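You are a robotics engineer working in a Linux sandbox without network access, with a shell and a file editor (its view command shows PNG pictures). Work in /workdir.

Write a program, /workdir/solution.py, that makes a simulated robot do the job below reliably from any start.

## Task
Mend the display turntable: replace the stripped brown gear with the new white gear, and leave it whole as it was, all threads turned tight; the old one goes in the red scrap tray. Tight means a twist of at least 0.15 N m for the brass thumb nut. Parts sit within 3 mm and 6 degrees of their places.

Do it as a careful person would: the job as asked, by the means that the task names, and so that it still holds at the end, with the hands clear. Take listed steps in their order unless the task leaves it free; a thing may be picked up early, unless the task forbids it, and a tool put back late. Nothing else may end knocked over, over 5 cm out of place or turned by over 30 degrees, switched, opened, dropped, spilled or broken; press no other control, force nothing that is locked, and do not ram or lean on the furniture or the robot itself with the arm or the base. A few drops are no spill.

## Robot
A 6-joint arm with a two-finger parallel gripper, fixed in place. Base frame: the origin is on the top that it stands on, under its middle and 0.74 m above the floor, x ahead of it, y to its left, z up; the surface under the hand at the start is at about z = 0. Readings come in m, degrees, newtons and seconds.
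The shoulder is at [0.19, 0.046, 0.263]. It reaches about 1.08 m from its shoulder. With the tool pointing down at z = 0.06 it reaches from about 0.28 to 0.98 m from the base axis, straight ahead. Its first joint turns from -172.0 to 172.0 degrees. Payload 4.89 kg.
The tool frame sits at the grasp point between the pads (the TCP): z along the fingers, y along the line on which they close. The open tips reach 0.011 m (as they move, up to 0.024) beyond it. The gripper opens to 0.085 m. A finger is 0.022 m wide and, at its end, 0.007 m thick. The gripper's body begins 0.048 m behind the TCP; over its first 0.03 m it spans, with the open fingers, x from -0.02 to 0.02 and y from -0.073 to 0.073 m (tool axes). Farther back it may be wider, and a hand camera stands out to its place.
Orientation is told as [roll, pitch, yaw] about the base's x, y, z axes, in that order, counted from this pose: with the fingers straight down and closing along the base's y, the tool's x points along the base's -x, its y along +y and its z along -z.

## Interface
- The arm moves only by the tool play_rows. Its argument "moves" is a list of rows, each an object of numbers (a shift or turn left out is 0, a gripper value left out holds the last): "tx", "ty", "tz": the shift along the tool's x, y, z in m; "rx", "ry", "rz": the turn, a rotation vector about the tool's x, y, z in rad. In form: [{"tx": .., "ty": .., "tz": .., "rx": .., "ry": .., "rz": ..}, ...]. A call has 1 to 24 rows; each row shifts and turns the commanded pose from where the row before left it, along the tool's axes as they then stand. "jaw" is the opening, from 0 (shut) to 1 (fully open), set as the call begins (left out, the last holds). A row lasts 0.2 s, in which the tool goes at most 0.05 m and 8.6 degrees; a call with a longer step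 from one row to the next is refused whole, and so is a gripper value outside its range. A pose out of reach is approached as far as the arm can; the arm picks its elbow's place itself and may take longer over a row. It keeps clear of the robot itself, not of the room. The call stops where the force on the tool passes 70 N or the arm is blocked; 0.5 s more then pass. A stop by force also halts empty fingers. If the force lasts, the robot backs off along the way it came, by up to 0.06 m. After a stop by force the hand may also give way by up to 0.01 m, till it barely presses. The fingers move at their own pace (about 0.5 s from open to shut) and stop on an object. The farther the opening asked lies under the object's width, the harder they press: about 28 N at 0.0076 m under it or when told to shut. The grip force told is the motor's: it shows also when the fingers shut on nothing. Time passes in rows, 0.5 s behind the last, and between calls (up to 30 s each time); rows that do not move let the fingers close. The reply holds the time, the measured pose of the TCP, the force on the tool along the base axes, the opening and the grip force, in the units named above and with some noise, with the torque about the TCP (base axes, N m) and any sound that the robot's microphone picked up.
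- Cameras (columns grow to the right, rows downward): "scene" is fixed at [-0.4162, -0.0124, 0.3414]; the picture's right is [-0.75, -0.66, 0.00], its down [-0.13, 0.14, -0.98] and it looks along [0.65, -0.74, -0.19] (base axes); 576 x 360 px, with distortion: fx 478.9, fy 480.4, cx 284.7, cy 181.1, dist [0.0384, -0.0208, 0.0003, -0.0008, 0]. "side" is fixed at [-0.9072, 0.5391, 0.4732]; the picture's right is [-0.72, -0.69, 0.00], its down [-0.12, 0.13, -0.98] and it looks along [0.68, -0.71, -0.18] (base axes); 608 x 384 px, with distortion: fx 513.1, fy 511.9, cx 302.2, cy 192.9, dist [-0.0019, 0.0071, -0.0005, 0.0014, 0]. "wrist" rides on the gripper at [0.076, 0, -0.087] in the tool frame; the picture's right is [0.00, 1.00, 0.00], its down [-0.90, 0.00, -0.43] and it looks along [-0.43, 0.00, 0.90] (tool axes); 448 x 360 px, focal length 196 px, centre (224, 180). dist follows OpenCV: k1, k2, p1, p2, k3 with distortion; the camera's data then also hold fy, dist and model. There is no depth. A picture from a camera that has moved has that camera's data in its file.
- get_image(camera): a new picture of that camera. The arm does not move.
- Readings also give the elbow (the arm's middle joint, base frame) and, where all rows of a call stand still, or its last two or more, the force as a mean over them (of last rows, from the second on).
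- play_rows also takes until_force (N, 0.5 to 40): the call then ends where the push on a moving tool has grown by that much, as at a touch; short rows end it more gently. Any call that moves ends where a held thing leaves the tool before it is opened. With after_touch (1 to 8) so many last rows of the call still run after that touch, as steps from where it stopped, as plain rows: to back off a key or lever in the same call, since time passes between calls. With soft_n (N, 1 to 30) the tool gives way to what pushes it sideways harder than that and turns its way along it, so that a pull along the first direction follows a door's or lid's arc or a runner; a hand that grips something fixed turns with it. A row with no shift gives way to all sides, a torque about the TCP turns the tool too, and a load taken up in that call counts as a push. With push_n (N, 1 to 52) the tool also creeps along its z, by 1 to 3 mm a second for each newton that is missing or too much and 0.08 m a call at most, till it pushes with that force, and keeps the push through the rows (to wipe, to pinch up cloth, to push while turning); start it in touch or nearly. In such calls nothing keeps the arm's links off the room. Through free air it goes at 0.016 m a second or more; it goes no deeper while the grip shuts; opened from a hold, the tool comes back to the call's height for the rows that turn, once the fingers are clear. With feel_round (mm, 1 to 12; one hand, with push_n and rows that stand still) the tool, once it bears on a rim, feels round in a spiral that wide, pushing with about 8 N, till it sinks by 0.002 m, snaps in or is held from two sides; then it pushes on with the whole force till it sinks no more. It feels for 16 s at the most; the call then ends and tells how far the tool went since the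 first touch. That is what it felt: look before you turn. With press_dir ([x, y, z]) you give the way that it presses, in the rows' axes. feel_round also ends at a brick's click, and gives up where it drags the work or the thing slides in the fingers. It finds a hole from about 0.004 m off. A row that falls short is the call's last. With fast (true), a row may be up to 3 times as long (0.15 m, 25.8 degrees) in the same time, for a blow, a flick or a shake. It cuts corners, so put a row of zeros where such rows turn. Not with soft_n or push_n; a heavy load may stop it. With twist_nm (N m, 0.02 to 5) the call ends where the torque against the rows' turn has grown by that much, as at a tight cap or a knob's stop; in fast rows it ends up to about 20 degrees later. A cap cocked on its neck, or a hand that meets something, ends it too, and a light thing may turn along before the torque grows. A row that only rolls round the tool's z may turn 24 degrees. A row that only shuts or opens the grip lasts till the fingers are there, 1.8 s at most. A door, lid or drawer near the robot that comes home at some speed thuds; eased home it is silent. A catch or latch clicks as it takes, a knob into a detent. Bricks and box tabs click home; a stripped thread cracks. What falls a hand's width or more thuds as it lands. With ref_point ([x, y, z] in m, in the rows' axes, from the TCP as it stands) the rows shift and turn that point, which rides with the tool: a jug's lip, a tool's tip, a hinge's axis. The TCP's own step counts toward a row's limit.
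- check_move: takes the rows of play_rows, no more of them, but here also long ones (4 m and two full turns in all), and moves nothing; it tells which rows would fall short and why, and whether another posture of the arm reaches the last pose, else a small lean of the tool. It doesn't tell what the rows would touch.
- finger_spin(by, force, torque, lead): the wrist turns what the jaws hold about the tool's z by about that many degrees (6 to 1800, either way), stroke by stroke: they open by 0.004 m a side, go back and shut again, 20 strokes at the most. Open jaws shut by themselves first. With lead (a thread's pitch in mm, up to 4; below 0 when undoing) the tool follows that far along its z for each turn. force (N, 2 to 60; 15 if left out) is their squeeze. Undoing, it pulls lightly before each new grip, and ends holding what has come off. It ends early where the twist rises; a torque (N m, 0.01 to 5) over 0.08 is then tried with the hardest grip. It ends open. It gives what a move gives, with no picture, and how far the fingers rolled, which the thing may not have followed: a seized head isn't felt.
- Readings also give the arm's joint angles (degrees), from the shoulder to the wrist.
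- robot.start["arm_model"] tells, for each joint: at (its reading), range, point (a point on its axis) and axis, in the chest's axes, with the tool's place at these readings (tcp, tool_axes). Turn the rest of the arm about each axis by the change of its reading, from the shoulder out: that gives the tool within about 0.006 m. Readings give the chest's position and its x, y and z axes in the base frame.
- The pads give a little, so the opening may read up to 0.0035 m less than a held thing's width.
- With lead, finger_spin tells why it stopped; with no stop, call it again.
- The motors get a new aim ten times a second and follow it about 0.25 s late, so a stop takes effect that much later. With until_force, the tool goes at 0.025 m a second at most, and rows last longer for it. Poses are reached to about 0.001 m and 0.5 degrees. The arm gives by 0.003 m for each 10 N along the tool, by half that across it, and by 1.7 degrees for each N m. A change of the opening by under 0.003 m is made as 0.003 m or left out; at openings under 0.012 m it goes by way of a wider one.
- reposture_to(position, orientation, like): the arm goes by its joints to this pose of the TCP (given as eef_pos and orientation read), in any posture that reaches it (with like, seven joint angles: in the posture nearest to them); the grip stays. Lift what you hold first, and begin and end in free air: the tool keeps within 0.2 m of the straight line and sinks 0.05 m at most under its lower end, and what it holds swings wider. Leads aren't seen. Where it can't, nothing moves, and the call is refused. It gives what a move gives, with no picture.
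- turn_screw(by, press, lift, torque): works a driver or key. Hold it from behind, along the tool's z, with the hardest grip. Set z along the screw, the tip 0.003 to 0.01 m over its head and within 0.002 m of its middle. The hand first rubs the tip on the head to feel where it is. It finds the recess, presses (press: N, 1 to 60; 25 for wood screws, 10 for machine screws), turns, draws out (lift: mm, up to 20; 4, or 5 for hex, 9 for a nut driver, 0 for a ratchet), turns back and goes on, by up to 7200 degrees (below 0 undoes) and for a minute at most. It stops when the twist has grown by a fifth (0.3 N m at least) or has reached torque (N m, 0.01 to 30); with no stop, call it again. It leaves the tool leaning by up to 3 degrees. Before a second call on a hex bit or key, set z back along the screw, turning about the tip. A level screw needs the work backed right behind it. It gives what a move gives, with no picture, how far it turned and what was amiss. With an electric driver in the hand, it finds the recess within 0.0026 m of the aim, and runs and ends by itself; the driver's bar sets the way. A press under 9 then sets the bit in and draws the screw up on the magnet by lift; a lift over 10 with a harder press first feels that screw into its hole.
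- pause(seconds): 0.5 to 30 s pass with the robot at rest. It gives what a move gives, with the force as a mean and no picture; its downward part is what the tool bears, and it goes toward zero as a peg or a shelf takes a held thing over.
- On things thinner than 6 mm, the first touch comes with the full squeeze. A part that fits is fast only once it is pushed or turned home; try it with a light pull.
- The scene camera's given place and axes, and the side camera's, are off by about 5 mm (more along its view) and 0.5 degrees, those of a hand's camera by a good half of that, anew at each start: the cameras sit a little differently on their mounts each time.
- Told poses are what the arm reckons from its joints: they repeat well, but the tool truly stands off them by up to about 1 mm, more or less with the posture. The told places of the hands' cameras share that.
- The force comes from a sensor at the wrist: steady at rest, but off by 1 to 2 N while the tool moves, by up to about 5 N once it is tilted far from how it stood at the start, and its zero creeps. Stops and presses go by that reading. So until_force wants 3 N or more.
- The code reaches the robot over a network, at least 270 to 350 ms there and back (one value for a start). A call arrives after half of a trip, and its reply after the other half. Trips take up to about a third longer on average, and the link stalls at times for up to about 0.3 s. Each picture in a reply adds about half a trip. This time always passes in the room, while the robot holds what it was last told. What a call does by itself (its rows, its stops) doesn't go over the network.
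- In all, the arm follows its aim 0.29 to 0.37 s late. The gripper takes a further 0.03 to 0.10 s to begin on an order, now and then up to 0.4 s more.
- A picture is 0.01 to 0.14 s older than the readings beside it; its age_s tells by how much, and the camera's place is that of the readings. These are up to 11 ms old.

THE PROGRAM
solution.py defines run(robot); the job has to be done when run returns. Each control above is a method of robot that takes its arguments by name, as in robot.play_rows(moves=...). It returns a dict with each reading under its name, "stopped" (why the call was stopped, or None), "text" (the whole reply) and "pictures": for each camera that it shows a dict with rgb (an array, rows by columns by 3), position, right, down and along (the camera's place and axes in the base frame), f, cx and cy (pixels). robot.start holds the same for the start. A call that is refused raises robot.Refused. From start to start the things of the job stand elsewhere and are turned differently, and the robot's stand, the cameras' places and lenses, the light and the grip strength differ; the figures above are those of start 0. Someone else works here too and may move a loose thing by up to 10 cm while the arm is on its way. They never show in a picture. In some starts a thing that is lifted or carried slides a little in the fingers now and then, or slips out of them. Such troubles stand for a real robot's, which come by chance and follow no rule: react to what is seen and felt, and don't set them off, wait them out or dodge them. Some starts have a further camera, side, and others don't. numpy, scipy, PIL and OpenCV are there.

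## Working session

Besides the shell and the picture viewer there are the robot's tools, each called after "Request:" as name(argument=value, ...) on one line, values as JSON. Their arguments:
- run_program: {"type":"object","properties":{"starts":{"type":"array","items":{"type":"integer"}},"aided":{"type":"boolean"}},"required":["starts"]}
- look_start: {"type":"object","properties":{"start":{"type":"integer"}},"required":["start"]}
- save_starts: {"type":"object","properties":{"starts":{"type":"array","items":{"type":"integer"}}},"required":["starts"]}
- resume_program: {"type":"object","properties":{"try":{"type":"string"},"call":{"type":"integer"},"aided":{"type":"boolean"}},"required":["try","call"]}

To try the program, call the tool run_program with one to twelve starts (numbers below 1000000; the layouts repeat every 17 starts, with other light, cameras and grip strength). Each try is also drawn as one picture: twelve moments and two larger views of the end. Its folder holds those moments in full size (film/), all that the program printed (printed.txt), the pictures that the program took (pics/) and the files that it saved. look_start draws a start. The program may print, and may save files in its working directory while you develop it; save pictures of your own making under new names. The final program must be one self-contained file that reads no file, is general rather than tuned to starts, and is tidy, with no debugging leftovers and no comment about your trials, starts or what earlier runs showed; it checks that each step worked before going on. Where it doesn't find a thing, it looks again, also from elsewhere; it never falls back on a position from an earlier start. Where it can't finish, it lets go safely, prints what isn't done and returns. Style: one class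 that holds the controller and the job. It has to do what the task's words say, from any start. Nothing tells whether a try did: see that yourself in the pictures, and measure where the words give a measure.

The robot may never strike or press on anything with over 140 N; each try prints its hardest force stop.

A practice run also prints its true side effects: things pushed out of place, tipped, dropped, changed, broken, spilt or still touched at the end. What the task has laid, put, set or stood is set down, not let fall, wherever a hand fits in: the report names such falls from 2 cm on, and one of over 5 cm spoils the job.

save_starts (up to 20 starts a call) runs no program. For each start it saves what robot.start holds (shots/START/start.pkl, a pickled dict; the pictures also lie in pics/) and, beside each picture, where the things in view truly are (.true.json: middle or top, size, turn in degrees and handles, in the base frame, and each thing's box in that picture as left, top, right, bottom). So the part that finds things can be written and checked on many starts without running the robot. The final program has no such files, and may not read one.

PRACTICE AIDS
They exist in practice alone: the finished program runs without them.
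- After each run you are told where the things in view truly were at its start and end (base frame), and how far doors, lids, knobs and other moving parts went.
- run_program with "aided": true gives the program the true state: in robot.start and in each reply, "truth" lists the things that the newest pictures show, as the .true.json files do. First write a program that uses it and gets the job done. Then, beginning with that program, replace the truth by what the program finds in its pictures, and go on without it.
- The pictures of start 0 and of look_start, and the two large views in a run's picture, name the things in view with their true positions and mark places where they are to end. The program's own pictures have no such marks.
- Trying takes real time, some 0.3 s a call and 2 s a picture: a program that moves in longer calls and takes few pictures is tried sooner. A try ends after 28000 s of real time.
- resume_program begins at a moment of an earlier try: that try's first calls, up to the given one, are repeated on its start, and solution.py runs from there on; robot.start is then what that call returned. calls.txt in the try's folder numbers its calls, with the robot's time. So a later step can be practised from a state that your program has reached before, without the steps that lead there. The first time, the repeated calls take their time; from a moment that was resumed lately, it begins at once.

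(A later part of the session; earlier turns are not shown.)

```bash
cd /workdir && cmp core.py solution.py && cmp core.py tmp/core_038.py && wc -l core.py && sed -n 1,420p core.py
```

```text
1218 core.py
"""Mends the display turntable: the stripped brown gear is swapped for the new white one.

Lengths are in metres, angles in degrees. A pose is (x, y, z, yaw) of a part's bottom centre.
"""
from collections import namedtuple
from itertools import product

import cv2
import numpy as np
from scipy.ndimage import map_coordinates
from scipy.spatial.transform import Rotation

# An upright disc (radius r) or slab (half sides hx, hy) from z0 to z1. Its outline shows as a step
# in the colour cue, higher inside for sign 1 and spread over the width soft. Without a cue it only
# hides other outlines.
Solid = namedtuple("Solid", "x y z0 z1 r hx hy cue sign soft", defaults=(0, 0, 0, None, 1, 0))
# blob: the solid by which it is spotted. size: the radius that it takes up round each x of its spine.
# width: the opening when it is held. grip: x and z of the TCP on it. seat: its x and z on the
# turntable. entry: the z of its bottom where it meets the top of its pin. face: the opening at which
# the finger tips can bear on it from above, and the z at which they do. tilts: the ways in which it
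# may come to lie after a fall, besides upright.
Part = namedtuple("Part", "solids blob size width grip seat entry face tilts spine", defaults=(None,) * 6 + ((0,),))

SPINDLE, PIN, STUD, PINION = -0.016, 0.0345, 0.0738, (0.0348, 0.0284, 0.0285)
BASE = [Solid(0, 0, 0.0285, 0.0285, hx=0.0916, hy=0.0607, cue="light"),
        Solid(0.0348, 0.0284, 0.0285, 0.0285, 0.0141, cue="light", sign=-1),
        *[Solid(x, y, 0.0295, 0.0295, 0.0027, cue="light", sign=-1)
          for x in (-0.0836, 0.0836) for y in (-0.0528, 0.0528)],
        *[Solid(x, 0, 0.0285, 0.072, 0.005) for x in (-STUD, STUD)],
        Solid(SPINDLE, 0, 0.029, 0.037, 0.034), Solid(SPINDLE, 0, 0.037, 0.078, 0.011),
        Solid(SPINDLE, 0, 0.078, 0.107, 0.004), Solid(PIN, 0, 0.029, 0.037, 0.02)]
NUT = Part([Solid(0, 0, 0, 0.005, 0.007), Solid(0, 0, 0.005, 0.014, 0.0121), Solid(0, 0, 0, 0, 0.003, sign=-1),
            Solid(0, 0, 0.014, 0.014, 0.0123, cue="shiny"), Solid(0, 0, 0.014, 0.014, 0.0031, cue="light", sign=-1)],
           Solid(0, 0, 0.01, 0.01, 0.0125, cue="shiny"),
           0.013, 0.0248, (0, 0.026), None, 0.072, (0, 0.014), (45, 90, 180))
GEAR = Part([Solid(0, 0, 0, 0.008, 0.018, soft=0.004), Solid(0, 0, 0.008, 0.021, 0.0073),
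             Solid(0, 0, 0, 0, 0.003, sign=-1), Solid(0, 0, 0.008, 0.008, 0.0175, cue="pale", soft=0.004),
             Solid(0, 0, 0.021, 0.021, 0.003, cue="light", sign=-1)],
            Solid(0, 0, 0.01, 0.01, 0.0175, cue="white"),
            0.02, 0.0155, (0, 0.0335), (PIN, 0.029), 0.06, (0.022, 0.008), (90, 132, 180))
PARTS = {
    "cap": Part([Solid(0, 0, 0, 0.0147, 0.0101), Solid(0, 0, 0.0173, 0.0173, 0.0083),
                 Solid(0, 0, 0, 0, 0.0042, sign=-1), Solid(0, 0, 0.016, 0.016, 0.0093, cue="pale", soft=0.002)],
                Solid(0, 0, 0.014, 0.014, 0.009, cue="white"),
                0.01, 0.0193, (0, 0.0255), (SPINDLE, 0.097), 0.107, (0, 0.017), (87, 180)),
    "platter": Part([Solid(0, 0, 0, 0.005, 0.0645), Solid(0, 0, 0.006, 0.018, 0.0157),
                     Solid(0, 0, 0.006, 0.006, 0.0617, cue="light", sign=-1),
                     Solid(0, 0, 0.018, 0.018, 0.0157, cue="light")],
                    Solid(0, 0, 0.006, 0.006, 0.0617, cue="dark"),
                    0.065, 0.031, (0, 0.031), (SPINDLE, 0.078), 0.107, (0.043, 0.006), (12, 28)),
    "near nut": NUT._replace(seat=(-STUD, 0.059)),
    "far nut": NUT._replace(seat=(STUD, 0.059)),
    "bridge": Part([Solid(0, 0, 0.004, 0.008, hx=0.0882, hy=0.019, cue="red"),
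                    *[Solid(x, 0, 0.008, 0.008, r, cue="red", sign=-1)
                      for x, r in ((-STUD, 0.0036), (SPINDLE, 0.0118), (PIN, 0.0031), (STUD, 0.0036))],
                    Solid(0.05, 0, 0.008, 0.02, hx=0.006, hy=0.006)],
                   Solid(0, 0, 0.007, 0.007, hx=0.088, hy=0.019, cue="red"),
                   0.025, 0.0382, (0.01, 0.024), (0, 0.051), 0.078, (0, 0.008), (12,), (-0.07, 0, 0.07)),
    "brown gear": GEAR._replace(blob=GEAR.blob._replace(cue="brown")),
    "white gear": GEAR,
    "turntable": Part(BASE, Solid(0, 0, 0.04, 0.04, hx=0.1, hy=0.07, cue="white"), 0.12),
    "scrap tray": Part([Solid(0, 0, 0.022, 0.022, hx=0.065, hy=0.065, cue="red")],
                       Solid(0, 0, 0.015, 0.015, hx=0.062, hy=0.062, cue="red"), 0.09),
}
TRAY_FLOOR = 0.004
PITCH = 0.001                             # of the thumb nuts' thread
TIGHT = 0.22                              # N m, safely over the 0.15 asked for
CARRY, LOOKOUT = 0.155, 0.37              # TCP heights that clear the turntable, and all on the table
NEAR_REACH, EASY_REACH, FULL_REACH = 0.36, 0.86, 1.06   # from the base axis
POST = -106                               # the first joint's angle beyond which the arm nears its stand's post
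WRIST = 0.3                               # how far the wrist lies behind the TCP
SMALL = 0.025                             # parts under this size may tumble any way when they fall
ARM_OFFSET = 0.19                         # of the tool from the plane in which the first joint faces
CELL, CELLS = 0.005, 520                  # the map of bare table, centred on the robot
DOWN = np.diag([-1.0, 1.0, -1.0])         # the tool's axes at yaw 0
UP, UPRIGHT = np.array([0.0, 0.0, 1.0]), np.zeros(3)
BACK, SLANT = 35, 55                      # how far the tool may lean at the table: camera down, and camera up
WOOD = np.array([1.18, 1.0, 0.77])        # the table's hue in white light
BLURS, HEADINGS = (0.7, 1.2, 2.0, 3.2), 12   # of the contour maps: in pixels, and round a half turn
BULK = np.array([(0, 0.07, -0.045), (0, -0.07, -0.045), (0.07, 0, -0.07), (0.1, 0, -0.07), (-0.04, 0, -0.08),
                 *[(x, y, z) for x in (-0.04, 0.04) for y in (-0.05, 0.05) for z in (-0.17, -0.27)]])  # hand and wrist
MOUNT_SPREAD = np.array([0.002, 0.002, 0.006, 0.006, 0.006, 0.006])


def spin(yaw):
    return Rotation.from_euler("z", yaw, degrees=True).as_matrix()


def toward(heading, angle):
    """The lean, a rotation vector, that tips what is upright toward a heading."""
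    return angle * spin(heading)[:, 1]


def attitude(yaw, lean):
    return Rotation.from_rotvec(lean, degrees=True).as_matrix() @ spin(yaw)


def place(pose, points):
    """Points given in a part's frame, in the robot's base frame."""
    return np.asarray(points, float) @ spin(pose[3]).T + pose[:3]


def wrap(angle):
    return (angle + 180) % 360 - 180


def apart(a, b):
    return np.linalg.norm(np.asarray(a)[..., :2] - np.asarray(b)[..., :2], axis=-1)


def tip(opening):
    """How far the finger tips reach beyond the TCP."""
    return 0.025 - 1.8 * opening ** 2


def inside(solid, xy):
    """How far points lie inside a solid's footprint (negative outside)."""
    d = np.abs(xy - [solid.x, solid.y]) - [solid.hx, solid.hy]
    return solid.r - np.linalg.norm(np.maximum(d, 0), axis=-1) - np.minimum(d.max(-1), 0)


def outline(solid):
    """Points round a solid's footprint, and the outward normal at each."""
    if solid.r:
        turns = np.linspace(0, 2 * np.pi, max(16, int(solid.r * 3000)), endpoint=False)
        normals = np.c_[np.cos(turns), np.sin(turns)]
        return solid.r * normals + [solid.x, solid.y], normals
    half, points, normals = np.array([solid.hx, solid.hy]), [], []
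    for normal in np.array([(1.0, 0), (-1, 0), (0, 1), (0, -1)]):
        along = np.abs(normal[::-1]) * half
        shares = np.linspace(-0.88, 0.88, int(150 * along.sum() ** 0.5))
        points.append(normal * half + shares[:, None] * along)
        normals.append(np.tile(normal, (len(shares), 1)))
    return np.vstack(points) + [solid.x, solid.y], np.vstack(normals)


def shape(name):
    """The solids that make up a part's body and its holes."""
    return [s for s in PARTS[name].solids if not s.cue or s.sign < 0 or s.z1 > s.z0]


def belly(name):
    """A part's widest solid."""
    return max(shape(name), key=lambda solid: solid.r + solid.hx)


def lowest(name, axes):
    """The height of a turned part's lowest point over its bottom centre."""
    return min((np.c_[xy, np.full(len(xy), z)] @ axes[2]).min()
               for s in shape(name) for xy in outline(s)[:1] for z in (s.z0, s.z1))


def wire_frame(name, eye):
    """A part's edges that show from a point in its frame; per row a point, its tangent, length and softness."""
    rows = []
    for s in shape(name):
        xy, normals = outline(s)
        length = (2 * np.pi * s.r + 4 * (s.hx + s.hy)) / len(xy)
        rows += [(*p, z, -n[1], n[0], 0, length, s.soft) for p, n in zip(xy, normals) for z in {s.z0, s.z1}]
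        away = eye[:2] - (s.x, s.y)
        if 0 < s.r < np.linalg.norm(away):
            for turn in np.arctan2(away[1], away[0]) + np.array([-1, 1]) * np.arccos(s.r / np.linalg.norm(away)):
                rows += [(s.x + s.r * np.cos(turn), s.y + s.r * np.sin(turn), z, 0, 0, 1, 0.002, s.soft)
                         for z in np.arange(s.z0 + 0.001, s.z1, 0.002)]
    rows = np.array(rows)
    rays = rows[:, :3] + (eye - rows[:, :3]) / np.linalg.norm(eye) * np.geomspace(0.001, 0.024, 8)[:, None, None]
    hidden = [(inside(s, rays[..., :2]) > 1e-4) & (s.z0 < rays[..., 2]) & (rays[..., 2] < s.z1) for s in shape(name)]
    return rows[~np.any(hidden, (0, 1))]


def white_balance(rgb):
    """The gains that give the table its true hue; it is the warmest of the large pale things in the picture."""
    pixels = rgb[(rgb[..., 1] > 60) & (rgb[..., 0] < 245)]
    hues = pixels / (pixels[:, 1:2] + 1)
    hues = hues[(np.abs(hues - WOOD) < (0.45, 0.1, 0.3)).all(1)]
    if len(hues) < 2000:
        return np.ones(3)
    warmth = hues[:, 0] / hues[:, 2]
    return WOOD / np.median(hues[np.abs(warmth / np.percentile(warmth, 75) - 1) < 0.15], axis=0)


def contours(view):
    """How much each pixel speaks for an edge through it, of whatever colours, by blur and heading."""
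    maps = []
    for blur in BLURS:
        image = cv2.GaussianBlur(np.log(view["rgb"].astype(np.float32) + 12), (0, 0), blur)
        gx, gy = (cv2.Sobel(image, -1, *order, scale=blur / 8) for order in ((1, 0), (0, 1)))
        normals = [spin(180 * i / HEADINGS)[:2, 0].astype(np.float32) for i in range(HEADINGS)]
        slopes = np.array([np.linalg.norm(gx * x + gy * y, axis=-1) for x, y in normals])
        beside = np.array([sum(cv2.warpAffine(slope, np.c_[np.eye(2), side * blur * normal], slope.shape[::-1])
                               for side in (-2, 2)) for slope, normal in zip(slopes, normals)])
        across = np.maximum(slopes - np.roll(slopes, HEADINGS // 2, 0), 0)
        maps.append((np.clip(2 - beside / (slopes + 1e-4), 0, 1) * across / (across + 0.04) - 0.25) * view["free"])
    return np.array(maps)


def box(half, low, high, step):
    """A grid of shifts: half to either side, and from low to high."""
    across = np.arange(-half, half + step / 2, step)
    return np.stack(np.meshgrid(across, across, np.arange(low, high + step / 2, step)), -1).reshape(-1, 3)


class Mender:
    """The controller and the job. A step that fails raises RuntimeError, and is tried again."""

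    def __init__(self, robot):
        self.robot = robot
        self.mount = np.zeros(6)   # the hand camera's shift and turn on its mount
        self.gain = None           # white balance
        self.bare = np.zeros((CELLS, CELLS), np.uint8)
        self.base = None           # the turntable's pose
        self.fitted = ["brown gear", "bridge", "far nut", "near nut", "platter", "cap"]
        self.loose = {}            # the pose at which each loose thing was last seen
        self.held = None
        self.tried = []            # the grips tried on fallen parts: TCP and yaw
        self.lean = UPRIGHT        # of the tool, as last asked for
        self.read(robot.start)
        self.take_measured_as_aim()

    # ---- moving ----

    def read(self, reply):
        self.reply = reply
        self.pos = np.array(reply["eef_pos"])
        self.axes = Rotation.from_euler("xyz", reply["orientation"], degrees=True).as_matrix() @ DOWN
        self.opening = reply["opening"]

    def take_measured_as_aim(self):
        joints, yaw = self.reply["joint angles"], self.reply["orientation"][2]
        self.aim, self.aim_axes = self.pos, self.axes
        self.yaw = joints[0] - joints[-1] + wrap(yaw - joints[0] + joints[-1])

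    @staticmethod
    def facing(points):
        """The first joint's angle over points; it is also the yaw at which the wrist is in the middle of its range."""
        x, y = np.asarray(points).T[:2]
        return np.degrees(np.arctan2(y, x) - np.arcsin(ARM_OFFSET / np.maximum(np.hypot(x, y), 0.3)))

    def strain(self, points):
        """How far points lie outside the arm's easy reach (negative inside)."""
        radius = apart(points, (0, 0))
        return np.max([radius - EASY_REACH, NEAR_REACH - radius, np.radians(POST - self.facing(points)) * radius], 0)

    def unwrap(self, yaw, point):
        return self.facing(point) + wrap(yaw - self.facing(point))

    def rows(self, start, axes, to, goal_axes, count):
        """Equal rows from one pose to another."""
        turn = Rotation.from_matrix(axes.T @ goal_axes).as_rotvec() / count
        shifts = [(axes @ Rotation.from_rotvec(i * turn).as_matrix()).T @ (to - start) / count for i in range(count)]
        return [dict(zip(("tx", "ty", "tz", "rx", "ry", "rz"), map(float, (*shift, *turn)))) for shift in shifts]

    def play(self, rows, **how):
        """Plays rows and gives why they stopped early, if they did."""
        for first in range(0, len(rows), 24):
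            self.read(self.robot.play_rows(moves=rows[first:first + 24], **how))
            if self.reply["stopped"] or "out of reach" in self.reply["text"]:
                break
        if self.held and (self.opening < PARTS[self.held].width - 0.005 or "left the tool" in self.reply["text"]):
            name = self.held
            self.astray(name, self.in_hand())
            self.take_measured_as_aim()
            raise RuntimeError(f"the {name} slipped out of the fingers")
        return self.reply["stopped"]

    def move(self, to, yaw=None, lean=None, step=0.04, trust=0.25, must=True, **how):
        """Moves in a straight line, keeping yaw and lean unless given; gives whether until_force stopped it.

        Rows start from the commanded pose, which is tracked and drawn toward the measured one by trust.
        """
        to, yaw = np.array(to, float), self.yaw if yaw is None else yaw
        lean = self.lean if lean is None else lean
        if abs(yaw - self.yaw) > 120:
            self.move((self.aim + to) / 2, (self.yaw + yaw) / 2, UPRIGHT, step, trust, must, **how)
        start, goal_axes, self.lean = self.aim, attitude(yaw, lean) @ DOWN, lean
        angle = np.degrees(Rotation.from_matrix(self.aim_axes.T @ goal_axes).magnitude())
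        count = int(max(np.linalg.norm(to - start) / step, angle / 8)) + 1
        stopped = self.play(self.rows(start, self.aim_axes, to, goal_axes, count), **how)
        self.aim, self.aim_axes, self.yaw = to, goal_axes, yaw
        if stopped and "as much as was asked" in stopped:
            self.aim = start + (to - start) * ((self.pos - start) @ (to - start)) / ((to - start) @ (to - start))
            return True
        if not stopped and np.linalg.norm(self.pos - to) > 0.006 and "out of reach" not in self.reply["text"]:
            self.play([{}] * 2)   # lets a swing die down
            if np.linalg.norm(self.reply["wrist_force"]) > 9:
                stopped = "it met something"
                self.play(self.rows(to, goal_axes, self.pos, goal_axes, 3))
        if stopped or np.linalg.norm(self.pos - to) > 0.006:
            self.take_measured_as_aim()
            if must or stopped and "reach" not in stopped:
                raise RuntimeError(f"the arm did not get to {to.round(3)}: {stopped or 'it fell short'}")
        else:
            error = Rotation.from_matrix(goal_axes.T @ self.axes).as_rotvec()
            self.aim = to + trust * (self.pos - to)
            self.aim_axes = goal_axes @ Rotation.from_rotvec(trust * error).as_matrix()
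        return False

    def level(self, z, **how):
        """Moves straight up or down."""
        return self.move((*self.aim[:2], z), **{"trust": 0, **how})

    def feel(self, z, force=4.0, step=0.002, **how):
        """Moves up or down until something is touched; gives whether it was."""
        return self.level(z, step=step, until_force=force, **how)

    def overhead(self, point, z=CARRY):
        """The place at height z from which a point is come at: not too far out, and clear of the post."""
        excess, facing = max(np.hypot(*point[:2]) - EASY_REACH, 0), self.facing(point)
        return spin(max(POST - facing, 0)) @ (np.append(point[:2], z) - excess * spin(facing)[:, 0])

    def rise(self, **how):
        self.move(self.overhead(self.aim), trust=0, **how)

    def travel(self, to, yaw, z=CARRY, lean=UPRIGHT, must=True):
        """Goes over a point at height z, rising clear of the turntable first."""
        if self.aim[2] < CARRY - 0.01:
            self.rise(must=must)
        if self.reply["joint angles"][0] < POST + 1 and apart(to, self.aim) > 0.15:   # swing clear of the post
            self.move(spin(10) @ self.aim, must=False)
        self.move((*to[:2], max(z, CARRY)), yaw, lean, must=must)
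        if z < CARRY and self.move((*to[:2], z), step=0.005, must=must, until_force=10):
            self.level(self.aim[2] + 0.02)

    def jaws(self, opening):
        return self.play([{}], jaw=min(opening / 0.085, 1.0))

    def reaches(self, points, yaw, lean=UPRIGHT):
        """Whether the tool can be moved to the points, one after the other."""
        poses = [(self.aim, self.aim_axes)] + [(np.array(point), attitude(yaw, lean) @ DOWN) for point in points]
        if abs(yaw - self.yaw) > 120:
            poses.insert(1, ((self.aim + points[0]) / 2, spin((self.yaw + yaw) / 2) @ DOWN))
        rows = [self.rows(*start, *to, 1)[0] for start, to in zip(poses, poses[1:])]
        return "short by" not in self.robot.check_move(moves=rows)["text"]

    # ---- seeing ----

    def look(self):
        return self.develop(self.robot.get_image(camera="wrist")["pictures"]["wrist"])

    def develop(self, picture):
        """A view: the picture's camera and colour cues, and the pixels that the hand leaves free."""
        rgb = picture["rgb"].astype(np.float32)
        if self.gain is None:
            self.gain = white_balance(rgb)
        r, g, b = cv2.split(cv2.GaussianBlur(rgb * self.gain.astype(np.float32), (0, 0), 0.6))
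        light = (r + g + b) / 3
        white = np.minimum((b - 0.62 * r) / 0.38, (r - 0.6 * b) / 0.4)
        brass = 1.6 * g - 0.5 * r - 1.3 * b
        beige, warm = (r < 1.4 * g) & (b > 0.55 * g) & (b < 0.86 * g) & (g > 25), r > 1.07 * g
        glare = (rgb[..., 0] > 245) & (rgb[..., 1] < 250)   # red is the first to clip
        view = dict(picture, light=light, white=white, pale=(light + white) / 2, red=r - 2 * g + b,
                    brass=brass, shiny=np.maximum(brass, 3 * (g - 0.85 * r - np.maximum(b - r, 0))),
                    brown=np.minimum(3 * np.minimum(r - b - 0.5 * g, 1.9 * g - r), 5 * (r - 1.22 * g)),
                    dark=white * np.clip((170 - light) / 60, 0, 1),
                    wood=beige & warm, foreign=~(beige & (warm | glare)),
                    blue=b - r > 0.35 * light, free=np.ones(light.shape, np.float32))
        inner, end = self.opening / 2, tip(self.opening)
        for side in (-1, 1):
            pad = [(x, side * y, z) for x in (-0.011, 0.011) for y in (inner, inner + 0.008)
                   for z in (end, end - 0.038)]
            joint = [(x, side * y, end - z) for x in (-0.012, 0.012) for y in (inner + 0.002, inner + 0.02)
                     for z in (0.034, 0.05)]
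            body = [(x, side * y, -0.055) for x in (-0.018, 0.018) for y in (-0.01, 0.068)]
            for corners in (pad, pad[1::2] + joint, joint + body[1::2], body):
                self.blank(view, np.array(corners) @ self.axes.T + self.pos)
        view["free"][297:] = 0
        return view

    def blank(self, view, corners):
        hull = cv2.convexHull(self.project(view, corners).round().astype(np.int32))
        cv2.fillConvexPoly(view["free"], hull, 0)
        cv2.polylines(view["free"], [hull], True, 0, 3)

    def past_held(self, view):
        """The view without the pixels that the held part may hide."""
        view = dict(view, free=view["free"].copy())
        for solid in PARTS[self.held].solids if self.held else []:
            xy, normals = outline(solid._replace(r=solid.r + 0.004))
            self.blank(view, place(self.in_hand(), [(*p, z) for p in xy for z in (solid.z0 - 0.003, solid.z1)]))
        return view

    def camera(self, view):
        axes = np.array([view["right"], view["down"], view["along"]]).T
        return view["position"] + axes @ self.mount[:3], axes @ Rotation.from_rotvec(self.mount[3:]).as_matrix()

    def project(self, view, points):
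        eye, axes = self.camera(view)
        q = (points - eye) @ axes
        return view["f"] * q[..., :2] / np.maximum(q[..., 2:], 1e-3) + (view["cx"] - 0.5, view["cy"] - 0.5)

    @staticmethod
    def sample(image, pixels):
        return map_coordinates(image, [pixels[..., 1], pixels[..., 0]], order=1)

    def edges(self, view, solids, pose, reach):
        """Seeks the solids' visible outlines within reach pixels of where the pose puts them.

        Gives a row per outline point: the point, its pixel as found, the edge's normal (shorter where
        it is soft), how clear it is, the side to which glare shifts it and its share of the solid.
        """
        eye = (self.camera(view)[0] - pose[:3]) @ spin(pose[3])
        offsets = np.arange(-reach - 0.25, reach + 0.3, 0.25)
        rows = [np.zeros((0, 10))]
        for solid in (s for s in solids if s.cue):
            xy, normals = outline(solid)
            z = np.where(((eye[:2] - xy) * normals).sum(1) > 0, solid.z0, solid.z1)
            points = np.c_[xy, z]
            pixels = self.project(view, place(pose, points))
            seen = self.sample(view["free"], pixels) > 0.99
            for other in solids:
                if other is not solid and other.z1 > max(other.z0, solid.z0 + 0.002):
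                    rise = (np.linspace(other.z0, other.z1, 6)[:, None] - z) / (eye[2] - z)
                    seen &= ~((rise > 0) & (inside(other, xy + rise[..., None] * (eye[:2] - xy)) > -0.002)).any(0)
            if not seen.any():
                continue
            points, normals, pixels = points[seen], normals[seen], pixels[seen]
            ahead = points + 0.001 * np.c_[-normals[:, 1], normals[:, 0], np.zeros(len(points))]
            along = self.project(view, place(pose, ahead)) - pixels
            scale = np.linalg.norm(along, axis=1)[:, None]
            across = along[:, ::-1] * (-1, 1) / scale
```

```bash
cd /workdir && sed -n 420,830p core.py
```

```text
            across = along[:, ::-1] * (-1, 1) / scale
            soft = np.maximum(1.5, 1000 * solid.soft * scale)
            lines = np.array([(pixels + share * soft * along / scale)[:, None] + offsets[:, None] * across[:, None]
                              for share in np.linspace(-0.6, 0.6, 5)])
            inner, outer = (self.sample(view[solid.cue], lines + (side * soft * across)[:, None]).mean(0)
                            for side in (-0.5, 0.5))
            step = solid.sign * (inner - outer) / (self.sample(view["light"], lines[2]).mean(1)[:, None] + 20)
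            peaks = (step[:, 1:-1] >= step[:, :-2]) & (step[:, 1:-1] >= step[:, 2:])
            best = (peaks * step[:, 1:-1] * np.exp(-0.5 * (offsets[1:-1] / reach) ** 2)).argmax(1)
            each = np.arange(len(points))
            before, top, after = (step[each, best + i] for i in range(3))
            bend = np.minimum(before - 2 * top + after, -1e-6)
            shift = offsets[best + 1] + 0.125 * np.clip((before - after) / bend, -1, 1)
            weight = np.minimum(top / 0.3, 1) * (top > 0.06) * peaks[each, best]
            extras = np.full((len(points), 2), (solid.sign * (solid.cue != "red"), 1 / len(xy)))
            rows.append(np.c_[points, pixels + shift[:, None] * across, across * 1.5 / soft, weight, extras])
        return np.vstack(rows)

    def fit(self, solids, pose, views, free=(0, 1, 3), reaches=(6, 3, 1.5, 1.5), calibrate=False):
        """Fits the free members of a pose, and if asked the camera's mount, to the outlines in the views.

        Gives the pose and the share of the outlines that was found in place.
        """
        pose, free = np.array(pose, float), list(free)
        start, spread = pose[free], np.array([0.05, 0.05, 0.05, 50])[free]

        def misses(x, found):
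            pose[free] = start + x[:len(free)] * spread
            if calibrate:
                self.mount = x[-6:] * MOUNT_SPREAD
            glare = 0.3 * x[len(free)]
            return np.concatenate([((self.project(view, place(pose, e[:, :3])) - e[:, 3:5]) * e[:, 5:7]).sum(1)
                                   + glare * e[:, 8] for view, e in zip(views, found)])

        x = np.append(np.zeros(len(free) + 1), self.mount / MOUNT_SPREAD if calibrate else [])
        unit = np.eye(len(x))
        for reach in reaches:
            found = [self.edges(view, solids, pose, reach) for view in views]
            clear = np.concatenate([e[:, 7] for e in found])
            if np.count_nonzero(clear) < 8:
                return pose, 0.0
            slopes = np.array([misses(x + d, found) - misses(x - d, found) for d in 0.005 * unit]) / 0.01
            miss = misses(x, found)
            for scale in np.array([1, 0.5, 0.3, 0.2, 0.2]) * reach:
                weighted = slopes * clear ** 2 / (1 + (miss / scale) ** 2)
                x = x - np.linalg.solve(weighted @ slopes.T + unit, weighted @ miss + x)
                miss = misses(x, found)
        shares = np.concatenate([e[:, 9] for e in found])
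        return pose, float(np.average((clear > 0) & (np.abs(miss) < 0.8), weights=shares))

    def solids(self, name):
        """A part's solids; for the turntable, with those of the parts that are on it."""
        solids = list(PARTS[name].solids)
        for other in self.fitted if name == "turntable" else []:
            (x, z), plain = PARTS[other].seat, other in ("bridge", "platter")
            solids += [s._replace(x=s.x + x, z0=s.z0 + z, z1=s.z1 + z, cue=s.cue if plain else None)
                       for s in PARTS[other].solids]
        return solids

    def from_above(self, view, images, corner, count, cell, z):
        """The images resampled on a level grid, indexed by x then y, and where the view covers it."""
        steps = np.arange(count) * cell
        grid = np.stack(np.broadcast_arrays(corner[0] + steps[:, None], corner[1] + steps, z), -1)
        pixels = self.project(view, grid).astype(np.float32)
        seen = cv2.remap(view["free"], pixels, None, cv2.INTER_NEAREST)
        return [seen * cv2.remap(i.astype(np.float32), pixels, None, cv2.INTER_LINEAR) for i in images], seen

    def spots(self, view, name, z=0.0):
        """Poses at height z, with scores, at which a patch of the part's colour and shape stands out."""
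        blob = PARTS[name].blob
        eye = self.camera(view)[0]
        half = 1.4 * eye[2]
        cell = max(min(blob.r + blob.hy, 0.03) / 6, half / 250)
        corner, count = eye[:2] - half, int(2 * half / cell)
        on_grey = z > TRAY_FLOOR and blob.cue == "white"
        tint = np.clip(view[blob.cue] / (250 if on_grey else view["light"] + 20), 0, 0.6) / 0.6
        ground = view["wood"] | view["blue"] | (view["red"] > 0.6 * view["light"]) | (z > TRAY_FLOOR)
        (tint, ground), seen = self.from_above(view, [tint, ground], corner, count, cell, z + blob.z0)
        gap = 0.004 + 0.05 * blob.z0 + 0.1 * blob.hy
        reach = int((blob.r + blob.hx + blob.hy / 2 + 3 * gap) / cell) + 1
        steps = np.arange(-reach, reach + 1) * cell
        grid = np.stack(np.broadcast_arrays(steps[:, None], steps), -1)

        def mean(image, kernel):
            return cv2.filter2D(image, -1, kernel / np.float32(kernel.sum()), borderType=cv2.BORDER_CONSTANT)

        yaws, scores = np.arange(0, 1 if blob.r else 90 if blob.hx == blob.hy else 180, 6), []
        for yaw in yaws:
            depth = inside(blob, grid @ spin(yaw)[:2, :2])
            band = (depth < -gap / 2) & (depth > -2.5 * gap)
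            shown = np.maximum(mean(seen, band), 0.6)
            scores.append((mean(tint, depth > 0) - mean(tint, band) / shown) * mean(ground, band) / shown)
        score, turn = np.max(scores, 0), np.argmax(scores, 0)
        peaks = np.argwhere((score == cv2.dilate(score, np.ones((reach, reach)))) & (score > 0.2))
        peaks = peaks[np.hypot(*(corner + cell * peaks).T) < FULL_REACH]
        return [(np.array([*(corner + cell * peak), z, yaws[turn[tuple(peak)]]]), float(score[tuple(peak)]))
                for peak in sorted(peaks, key=lambda peak: -score[tuple(peak)])[:6]]

    def in_scrap_tray(self, point):
        return "scrap tray" in self.loose and apart(point, self.loose["scrap tray"]) < 0.08

    def recognise(self, view, name, near=None):
        """The pose of a loose thing in a view, or None. Of look-alikes it is the one nearest to near."""
        part, view = PARTS[name], self.past_held(view)
        others = [pose for other, pose in self.loose.items()
                  if PARTS[other].blob != part.blob and "scrap tray" not in (name, other)]
        eye, found = self.camera(view)[0], []
        for other in self.fitted:
            if PARTS[other].blob == part.blob:
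                ray = place(self.seat(other), (0, 0, part.blob.z0)) - eye
                others.append(eye + ray * (part.blob.z0 - eye[2]) / ray[2])
        for spot, score in self.spots(view, name):
            if any(apart(spot, pose) < 0.015 for pose in others) or name != "scrap tray" and self.in_scrap_tray(spot):
                continue
            if part.size < 0.03:
                ring = [(*xy, 0) for xy in outline(Solid(0, 0, 0, 0, part.size + 0.006))[0]]
                in_tray = self.sample(np.float32(view["blue"]), self.project(view, place(spot, ring))).mean() > 0.4
                spot[2] = TRAY_FLOOR * in_tray
            starts = [spot, spot + (0, 0, 0, 180)] if len(part.spine) > 1 else [spot]
            if near is not None and apart(spot, near) < 0.015:
                starts.append(np.array([*near[:2], spot[2], near[3]]))
            for start in starts:
                pose, share = self.fit(self.solids(name), start, [view], (0, 1) if part.blob.r else (0, 1, 3))
                if share > 0.4 and score * share > 0.24:
                    found.append((score * share - (0 if near is None else apart(pose, near)), pose))
        return max(found, key=lambda f: f[0])[1] if found else None

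    def fit_turntable(self, starts, view):
        """The best of the turntable's fits from several starting poses."""
        return max((self.fit(self.solids("turntable"), start, [view]) for start in starts), key=lambda f: f[1])

    def recognise_whole_turntable(self, view):
        """The turntable's pose in a view, found by its platter and the bridge's end that shows beside it."""
        platter, yaws = PARTS["platter"], np.arange(0, 360, 3)
        end = [(x - SPINDLE, y, 0.059) for x in (0.06, 0.07, 0.08, 0.085) for y in (-0.016, -0.013, 0.013, 0.016)]
        for spot, score in self.spots(view, "platter", platter.seat[1]):
            spot, share = self.fit(platter.solids, spot, [view], (0, 1))
            if score < 0.4 or share < 0.4:
                continue
            ends = self.project(view, np.array([place((*spot[:2], 0, yaw), end) for yaw in yaws]))
            reddest = yaws[self.sample(view["red"] * view["free"], ends).sum(1).argmax()]
            starts = [np.append(place((*spot[:2], 0, yaw), (-SPINDLE, 0, 0)), yaw)
                      for yaw in reddest + np.arange(-16, 17, 8)]
            pose, share = self.fit_turntable(starts, view)
            if share > 0.55:
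                return pose
        return None

    def match(self, name, views, feet, axes, blur):
        """Of the places in feet for a turned part, the one at which its edges match the views best.

        Gives the evidence in all and per length of edge, the place and the axes.
        """
        evidence, length, middle = 0, 0, feet.mean(0)
        for view in views:
            edges = wire_frame(name, (self.camera(view)[0] - middle) @ axes)
            points = edges[:, :3] @ axes.T
            along = (self.project(view, middle + points + 0.001 * edges[:, 3:6] @ axes.T)
                     - self.project(view, middle + points))
            scale = np.linalg.norm(along, axis=1)
            lengths = 1000 * edges[:, 6] * scale / scale.max()
            blurs = np.maximum(blur, np.searchsorted(BLURS[:-1], 430 * edges[:, 7] * scale.max()))
            headings = np.round(np.arctan2(along[:, 0], -along[:, 1]) * HEADINGS / np.pi).astype(int) % HEADINGS
            corner = np.array(view["free"].shape[::-1]) - 1
            pixels = np.clip(self.project(view, feet[:, None] + points) + 0.5, 0, corner).astype(int)
            evidence += view["contours"][blurs, headings, pixels[..., 1], pixels[..., 0]] @ lengths
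            length += lengths.sum()
        return evidence.max(), evidence.max() / length, feet[evidence.argmax()], axes

    def lookalikes(self, name):
        """Where other things are that might be taken for a part."""
        fixed = [PINION] + [(SPINDLE, 0, 0)] * ("gear" in name)
        fixed += [(PARTS[other].seat[0], 0, 0) for other in self.fitted if "nut" in other and name != "bridge"]
        loose = [pose[:3] for other, pose in self.loose.items() if other not in (name, "scrap tray")]
        return np.vstack([place(self.base, fixed), *loose])

    def make_out(self, name, views, guesses, half, height, tilts):
        """How a part lies that is within half of one of the guesses, resting at most height over it.

        Gives the evidence per length of edge, the part's bottom centre and its axes.
        """
        part, found, others = PARTS[name], [], self.lookalikes(name)
        views = [dict(view, contours=contours(view)) for view in views]
        for tilt in (0, *tilts):
            headings = range(0, 360, 20 if part.size < SMALL else 45) if 0 < tilt < 180 else [0]
            matches = []
            for guess, heading, yaw in product(guesses, headings, [0] if part.blob.r else [0, 180]):
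                axes = attitude(guess[3] + yaw, toward(heading, tilt))
                foot = guess[:3] - (*(part.blob.z0 * axes[:2, 2]), lowest(name, axes))
                feet = foot + box(half, -0.002, height, 0.002)
                feet = feet[apart(feet[:, None], others).min(1) > 0.01]
                if len(feet):
                    matches.append(self.match(name, views, feet, axes, 1))
            swings = (0, -7, 7) if 0 < tilt < 180 else [0] if part.blob.r else (0, -2, 2, -4, 4)
            for _, _, foot, axes in sorted(matches, key=lambda m: -m[0])[:3]:
                for swing, nod in product(swings, (0, -5, 5) if 0 < tilt < 180 else [0]):
                    turned = spin(swing) @ attitude(0, nod * np.cross(UP, axes[:, 2])) @ axes
                    feet = foot + part.blob.z0 * (axes - turned)[:, 2] + box(0.0015, -0.002, 0.002, 0.0005)
                    found.append(self.match(name, views, feet, turned, 0))
        found = [m for m in found if self.has_colour(name, views, *m[2:])]
        return max(found, key=lambda m: m[0])[1:] if found else (0, None, None)

    def has_colour(self, name, views, foot, axes):
        """Whether most views show a part's colour where its belly would be."""
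        solid, cue = belly(name), PARTS[name].blob.cue
        points = foot + np.array([(*(0.7 * xy), (solid.z0 + solid.z1) / 2) for xy in outline(solid)[0]]) @ axes.T
        tints = [self.sample(view[cue] / (view["light"] + 20), self.project(view, points)) for view in views]
        return np.median(np.median(tints, axis=1)) > 0.25

    # ---- finding things and room for them ----

    def lookout(self, point, turn):
        """A view from high over a point. It adds to the map of bare table."""
        self.travel(point, self.facing(point) + turn, LOOKOUT, must=False)
        view = self.look()
        self.bare |= self.chart(view, "wood", 3) & (apart(self.cells(), view["position"]) < 0.55)
        return view

    def chart(self, view, cue, least):
        """The map's cells in which a view shows a cue, in patches at least so many cells wide."""
        (shown,), _ = self.from_above(view, [view[cue]], np.full(2, -CELL * CELLS / 2), CELLS, CELL, 0.0)
        return cv2.morphologyEx(np.uint8(shown > 0.6), cv2.MORPH_OPEN, np.ones((least, least))) > 0

    def lookouts(self, point):
        """Views from high over a point, and then from either side of it and from nearer the robot."""
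        outward = np.array(point[:2]) / np.linalg.norm(point[:2])
        for shift in (0 * outward, outward[::-1] * (1, -1), outward[::-1] * (-1, 1), -outward):
            other = point[:2] + 0.15 * shift
            if self.reaches([(*other, LOOKOUT)], self.facing(other)):
                for turn in (90, 0, -90):
                    yield self.lookout(other, turn)

    @staticmethod
    def cells():
        steps = (np.arange(CELLS) - CELLS / 2) * CELL
        return np.stack(np.broadcast_arrays(steps[:, None], steps), -1)

    def off_turntable(self, points):
        """How far points lie outside the turntable's footprint."""
        return -inside(PARTS["turntable"].blob, (points[..., :2] - self.base[:2]) @ spin(self.base[3])[:2, :2])

    def room(self, points, past_turntable=False):
        """The distance from points to the nearest thing on the table or to its edge."""
        bare = cv2.morphologyEx(self.bare | (self.off_turntable(self.cells()) < 0.04), cv2.MORPH_CLOSE, np.ones((3, 3)))
        index = np.clip(np.round(points[..., :2] / CELL + CELLS / 2).astype(int), 0, CELLS - 1)
        room = CELL * cv2.distanceTransform(bare, cv2.DIST_L2, 5)[index[..., 0], index[..., 1]]
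        return room if past_turntable else np.minimum(room, self.off_turntable(points))

    def gaps(self, name, spine):
        """For each other loose thing, its gap to a part whose spine lies at the given points."""
        return [np.min([apart(spine, place(pose, (x, 0, 0))).min(0) for x in PARTS[other].spine], 0)
                - PARTS[name].size - PARTS[other].size for other, pose in self.loose.items() if other != name]

    def crowding(self, name, points, yaw, lean=UPRIGHT, width=None):
        """How much the hand, open for a part with its TCP at each of the points, comes too near to other things."""
        fingers = [(x, y * ((width or PARTS[name].width) / 2 + 0.01), 0.022) for x in (-0.008, 0.008) for y in (-1, 1)]
        hand = np.asarray(points)[..., None, :] + np.vstack([fingers, BULK]) @ (attitude(yaw, lean) @ DOWN).T
        crowding = np.maximum(0.025 - self.room(hand, past_turntable=True), 0) * (hand[..., 2] < 0.26)
        for other, pose in {**self.loose, "turntable": self.base}.items():
            local = (hand - pose[:3]) @ spin(pose[3])
            for solid in self.solids(other) if other != name else []:
                depth = np.minimum(inside(solid, local[..., :2]) + 0.008, solid.z1 - local[..., 2])
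                crowding = np.maximum(crowding, 20 * np.minimum(depth, 0.008))
        return crowding.sum(-1)

    def yaws(self, point, liked):
        """The yaws that the wrist allows over a point, the nearest to the liked one first."""
        return [yaw for yaw in sorted(liked + np.arange(-345, 346, 15), key=lambda yaw: abs(yaw - liked))
                if abs(yaw - self.facing(point)) < 150]

    def roomy_yaw(self, name, point, liked):
        """The yaw at which the hand has the most room at a point."""
        return min(self.yaws(point, liked), key=lambda yaw: round(self.crowding(name, point, yaw) / 0.01))

    def parking_spot(self, name, slant, taken):
        """A place near the turntable, with reach to spare and clear of the taken points too, and the yaw for it."""
        part = PARTS[name]
        grid = self.cells()[::3, ::3].reshape(-1, 2)
        grid = grid[apart(grid, self.base) < 0.45]
        way = np.linspace(self.base[:2], grid, 6)[2:]
        yaws = [self.unwrap(self.base[3], self.base)]
        if slant or len(part.spine) > 1:
            yaws = self.facing(self.base) + np.array([0, 45, -45, 90, -90])
        costs = []
        for yaw in yaws:
            spine = grid + np.outer(part.spine, spin(yaw)[:2, 0])[:, None]
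            lacks = [0.1 - self.room(grid), part.size + 0.04 - self.room(spine).min(0),
                     0.085 - self.room(way, past_turntable=True).min(0)]
            lacks += [0.04 - gap for gap in self.gaps(name, spine)]
            if len(taken):
                lacks.append(part.size + 0.04 - apart(spine[:, :, None], taken).min((0, 2)))
            for angle, weight in ((slant, 1), (-BACK, 0.3)) if slant else ():   # to set it down, and to take it again
                under_hand = np.linspace(grid, grid + WRIST * attitude(yaw, toward(yaw, angle))[:2, 2], 6)
                lacks += [weight * (0.085 - self.room(under_hand).min(0)), weight * self.strain(under_hand[-1])]
            lacks, stretch = np.maximum(lacks, 0), np.maximum(self.strain(grid) + 0.07, 0)
            costs.append(apart(grid, self.base) + (10 * lacks + 1000 * lacks ** 2).sum(0) + 3 * stretch)
        costs = np.array(costs)
        for _ in range(120):
            which, cell = np.unravel_index(costs.argmin(), costs.shape)
            spot, yaw = grid[cell], yaws[which]
            round_it = [(*(spot + (0.03 if slant else 0.06) * spin(angle)[:2, 0]), 0.02) for angle in range(0, 360, 90)]
            if self.reaches([(*spot, CARRY), *round_it], yaw, toward(yaw, slant)):
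                return spot, yaw
            costs[which if slant else ..., apart(grid, spot) < 0.035] = np.inf
        raise RuntimeError(f"no room to lay the {name} down")

    def free_spot(self, name, slant=0):
        """A parking spot and its yaw, looked at from above in case something has been moved there."""
        part, taken = PARTS[name], np.zeros((0, 2))
        for _ in range(4):
            spot, yaw = self.parking_spot(name, slant, taken)
            pose = np.array([*spot, 0, yaw])
            self.travel(place(pose, (0 if self.held else -0.03, 0, 0)), yaw, must=False)
            things = self.cells()[self.chart(self.past_held(self.look()), "foreign", 2)]
            gaps = np.min([apart(things, place(pose, (x, 0, 0))) for x in part.spine], 0) - part.size
            if (gaps > 0.015).all():
                break
            taken = np.vstack([taken, things[gaps < 0.1]])
        return spot, yaw

    def inspect(self, name, guess, z, yaw):
        """Looks down at where a loose thing is thought to be; gives its pose, or None."""
        self.travel(place((*guess[:3], yaw), (0.03 if name == "bridge" else 0.06, 0, 0)), yaw, z, must=False)
        return self.recognise(self.look(), name, guess)

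    def find(self, name, z, yaw_over):
        """Finds a loose thing: where it was last seen, or else by a search from high up."""
        def guesses():
            if name in self.loose:
                yield self.loose[name]
            for view in self.lookouts(self.base):
                yield self.recognise(view, name, self.loose.get(name))

        for guess in guesses():
            pose = None if guess is None else self.inspect(name, guess, z, yaw_over(guess))
            if pose is not None:
                self.loose[name] = pose
                return pose
        raise RuntimeError(f"the {name} was not found")

    def views_round(self, name, point):
        """Three views of a place from different sides."""
        yaw, z, views = self.facing(point), CARRY, []
        if PARTS[name].size < SMALL and point[2] < 0.03:
            z = 0.07 if point[2] < 0.003 and self.room(point) > 0.09 and self.strain(point[:2]) < 0 else 0.135
        self.jaws(0.085)
        self.travel(self.overhead(point), yaw + 90, z, must=False)
        for turn, ahead in ((90, 0.01), (0, 0.06), (-90, 0.01)):
            self.move(self.overhead(place((*point[:3], yaw + turn), (ahead, 0, 0)), z), yaw + turn, must=False)
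            views.append(self.look())
        return views

    def leads(self, name):
        """Where to seek a fallen part, the likeliest first: guesses, how far round and over them, and the tilts."""
        part, last, tried = PARTS[name], self.loose[name], []

        def on_table(view, least):
            for spot, score in sorted(self.spots(view, name), key=lambda found: apart(found[0], last) - found[1]):
                if self.in_scrap_tray(spot) and part.blob.cue == "red" or apart(spot, last) > 0.5:
                    continue
                fresh = score > least and apart([*self.lookalikes(name), *tried], spot).min() > 0.012
                likely = self.in_scrap_tray(spot) or apart(spot, last) < 0.08 or self.room(spot) > CELL
                if fresh and likely and self.off_turntable(spot) > 0:
                    tried.append(spot[:3])
                    yield [spot], 0.008 if part.size < SMALL else 0.014, 0.006, part.tilts
                    self.jaws(0)

        if apart(last, self.seat(name)) < 0.05:
            yield [self.seat(name)], 0.002, part.entry - part.seat[1] + 0.002, ()
        self.jaws(0)
        self.travel(last, self.facing(last), 0.2, must=False)
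        yield from on_table(self.look(), 0.4)
        for turn in (90, 0, -90):
            yield from on_table(self.lookout(self.base, turn), 0.4)
        if self.off_turntable(last) < 0.06 and part.size >= SMALL:
            shifts = product((-0.012, 0.012), (-0.012, 0.012), [0.004], [0] if part.blob.r else range(-16, 17, 8))
            yield [self.seat(name) + shift for shift in shifts], 0.012, 0.024, part.tilts
        elif self.off_turntable(last) < 0.06:
            yield self.perches("turntable", self.base), 0.012, 0.004, part.tilts
        neighbours = [other for other, pose in self.loose.items()
                      if other not in (name, "scrap tray", "brown gear") and apart(pose, last) < 0.2]
        for other in neighbours:   # it may have knocked one aside and taken its place
            if (pose := self.inspect(other, self.loose[other], CARRY, self.facing(self.loose[other]))) is not None:
                self.loose[other] = pose
        if part.size < SMALL and "platter" in neighbours:
            yield self.perches("platter", self.loose["platter"]), 0.012, 0.004, part.tilts
        self.jaws(0)
        for view in self.lookouts(self.base):
            yield from on_table(view, 0.2)

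    def perches(self, name, pose):
        """Places all over a large thing on which a small one may have come to rest."""
        tops = [solid for solid in self.solids(name) if solid.sign > 0 and solid.r + solid.hx > SMALL]
        return [np.append(place(pose, (*xy, top.z1)), 0) for xy in box(0.084, 0, 0, 0.024)[:, :2]
                for top in tops if inside(top, xy) > -0.008]

    def trace(self, name):
        """Searches for a fallen part on its pin, the table and the turntable; gives its bottom centre and axes."""
        best = (0, None, None)
        for guesses, *scope in self.leads(name):
            views = self.views_round(name, np.mean(guesses, 0))
            best = max(best, self.make_out(name, views, guesses, *scope), key=lambda m: m[0])
            if best[0] > 0.075:
                break
        if best[0] < 0.02:
            raise RuntimeError(f"the {name} was not found")
        return best[1:]

    def survey(self):
        """Finds the turntable, maps the table round it and calibrates the hand camera on it."""
        scene = self.robot.start["pictures"]["scene"]
```

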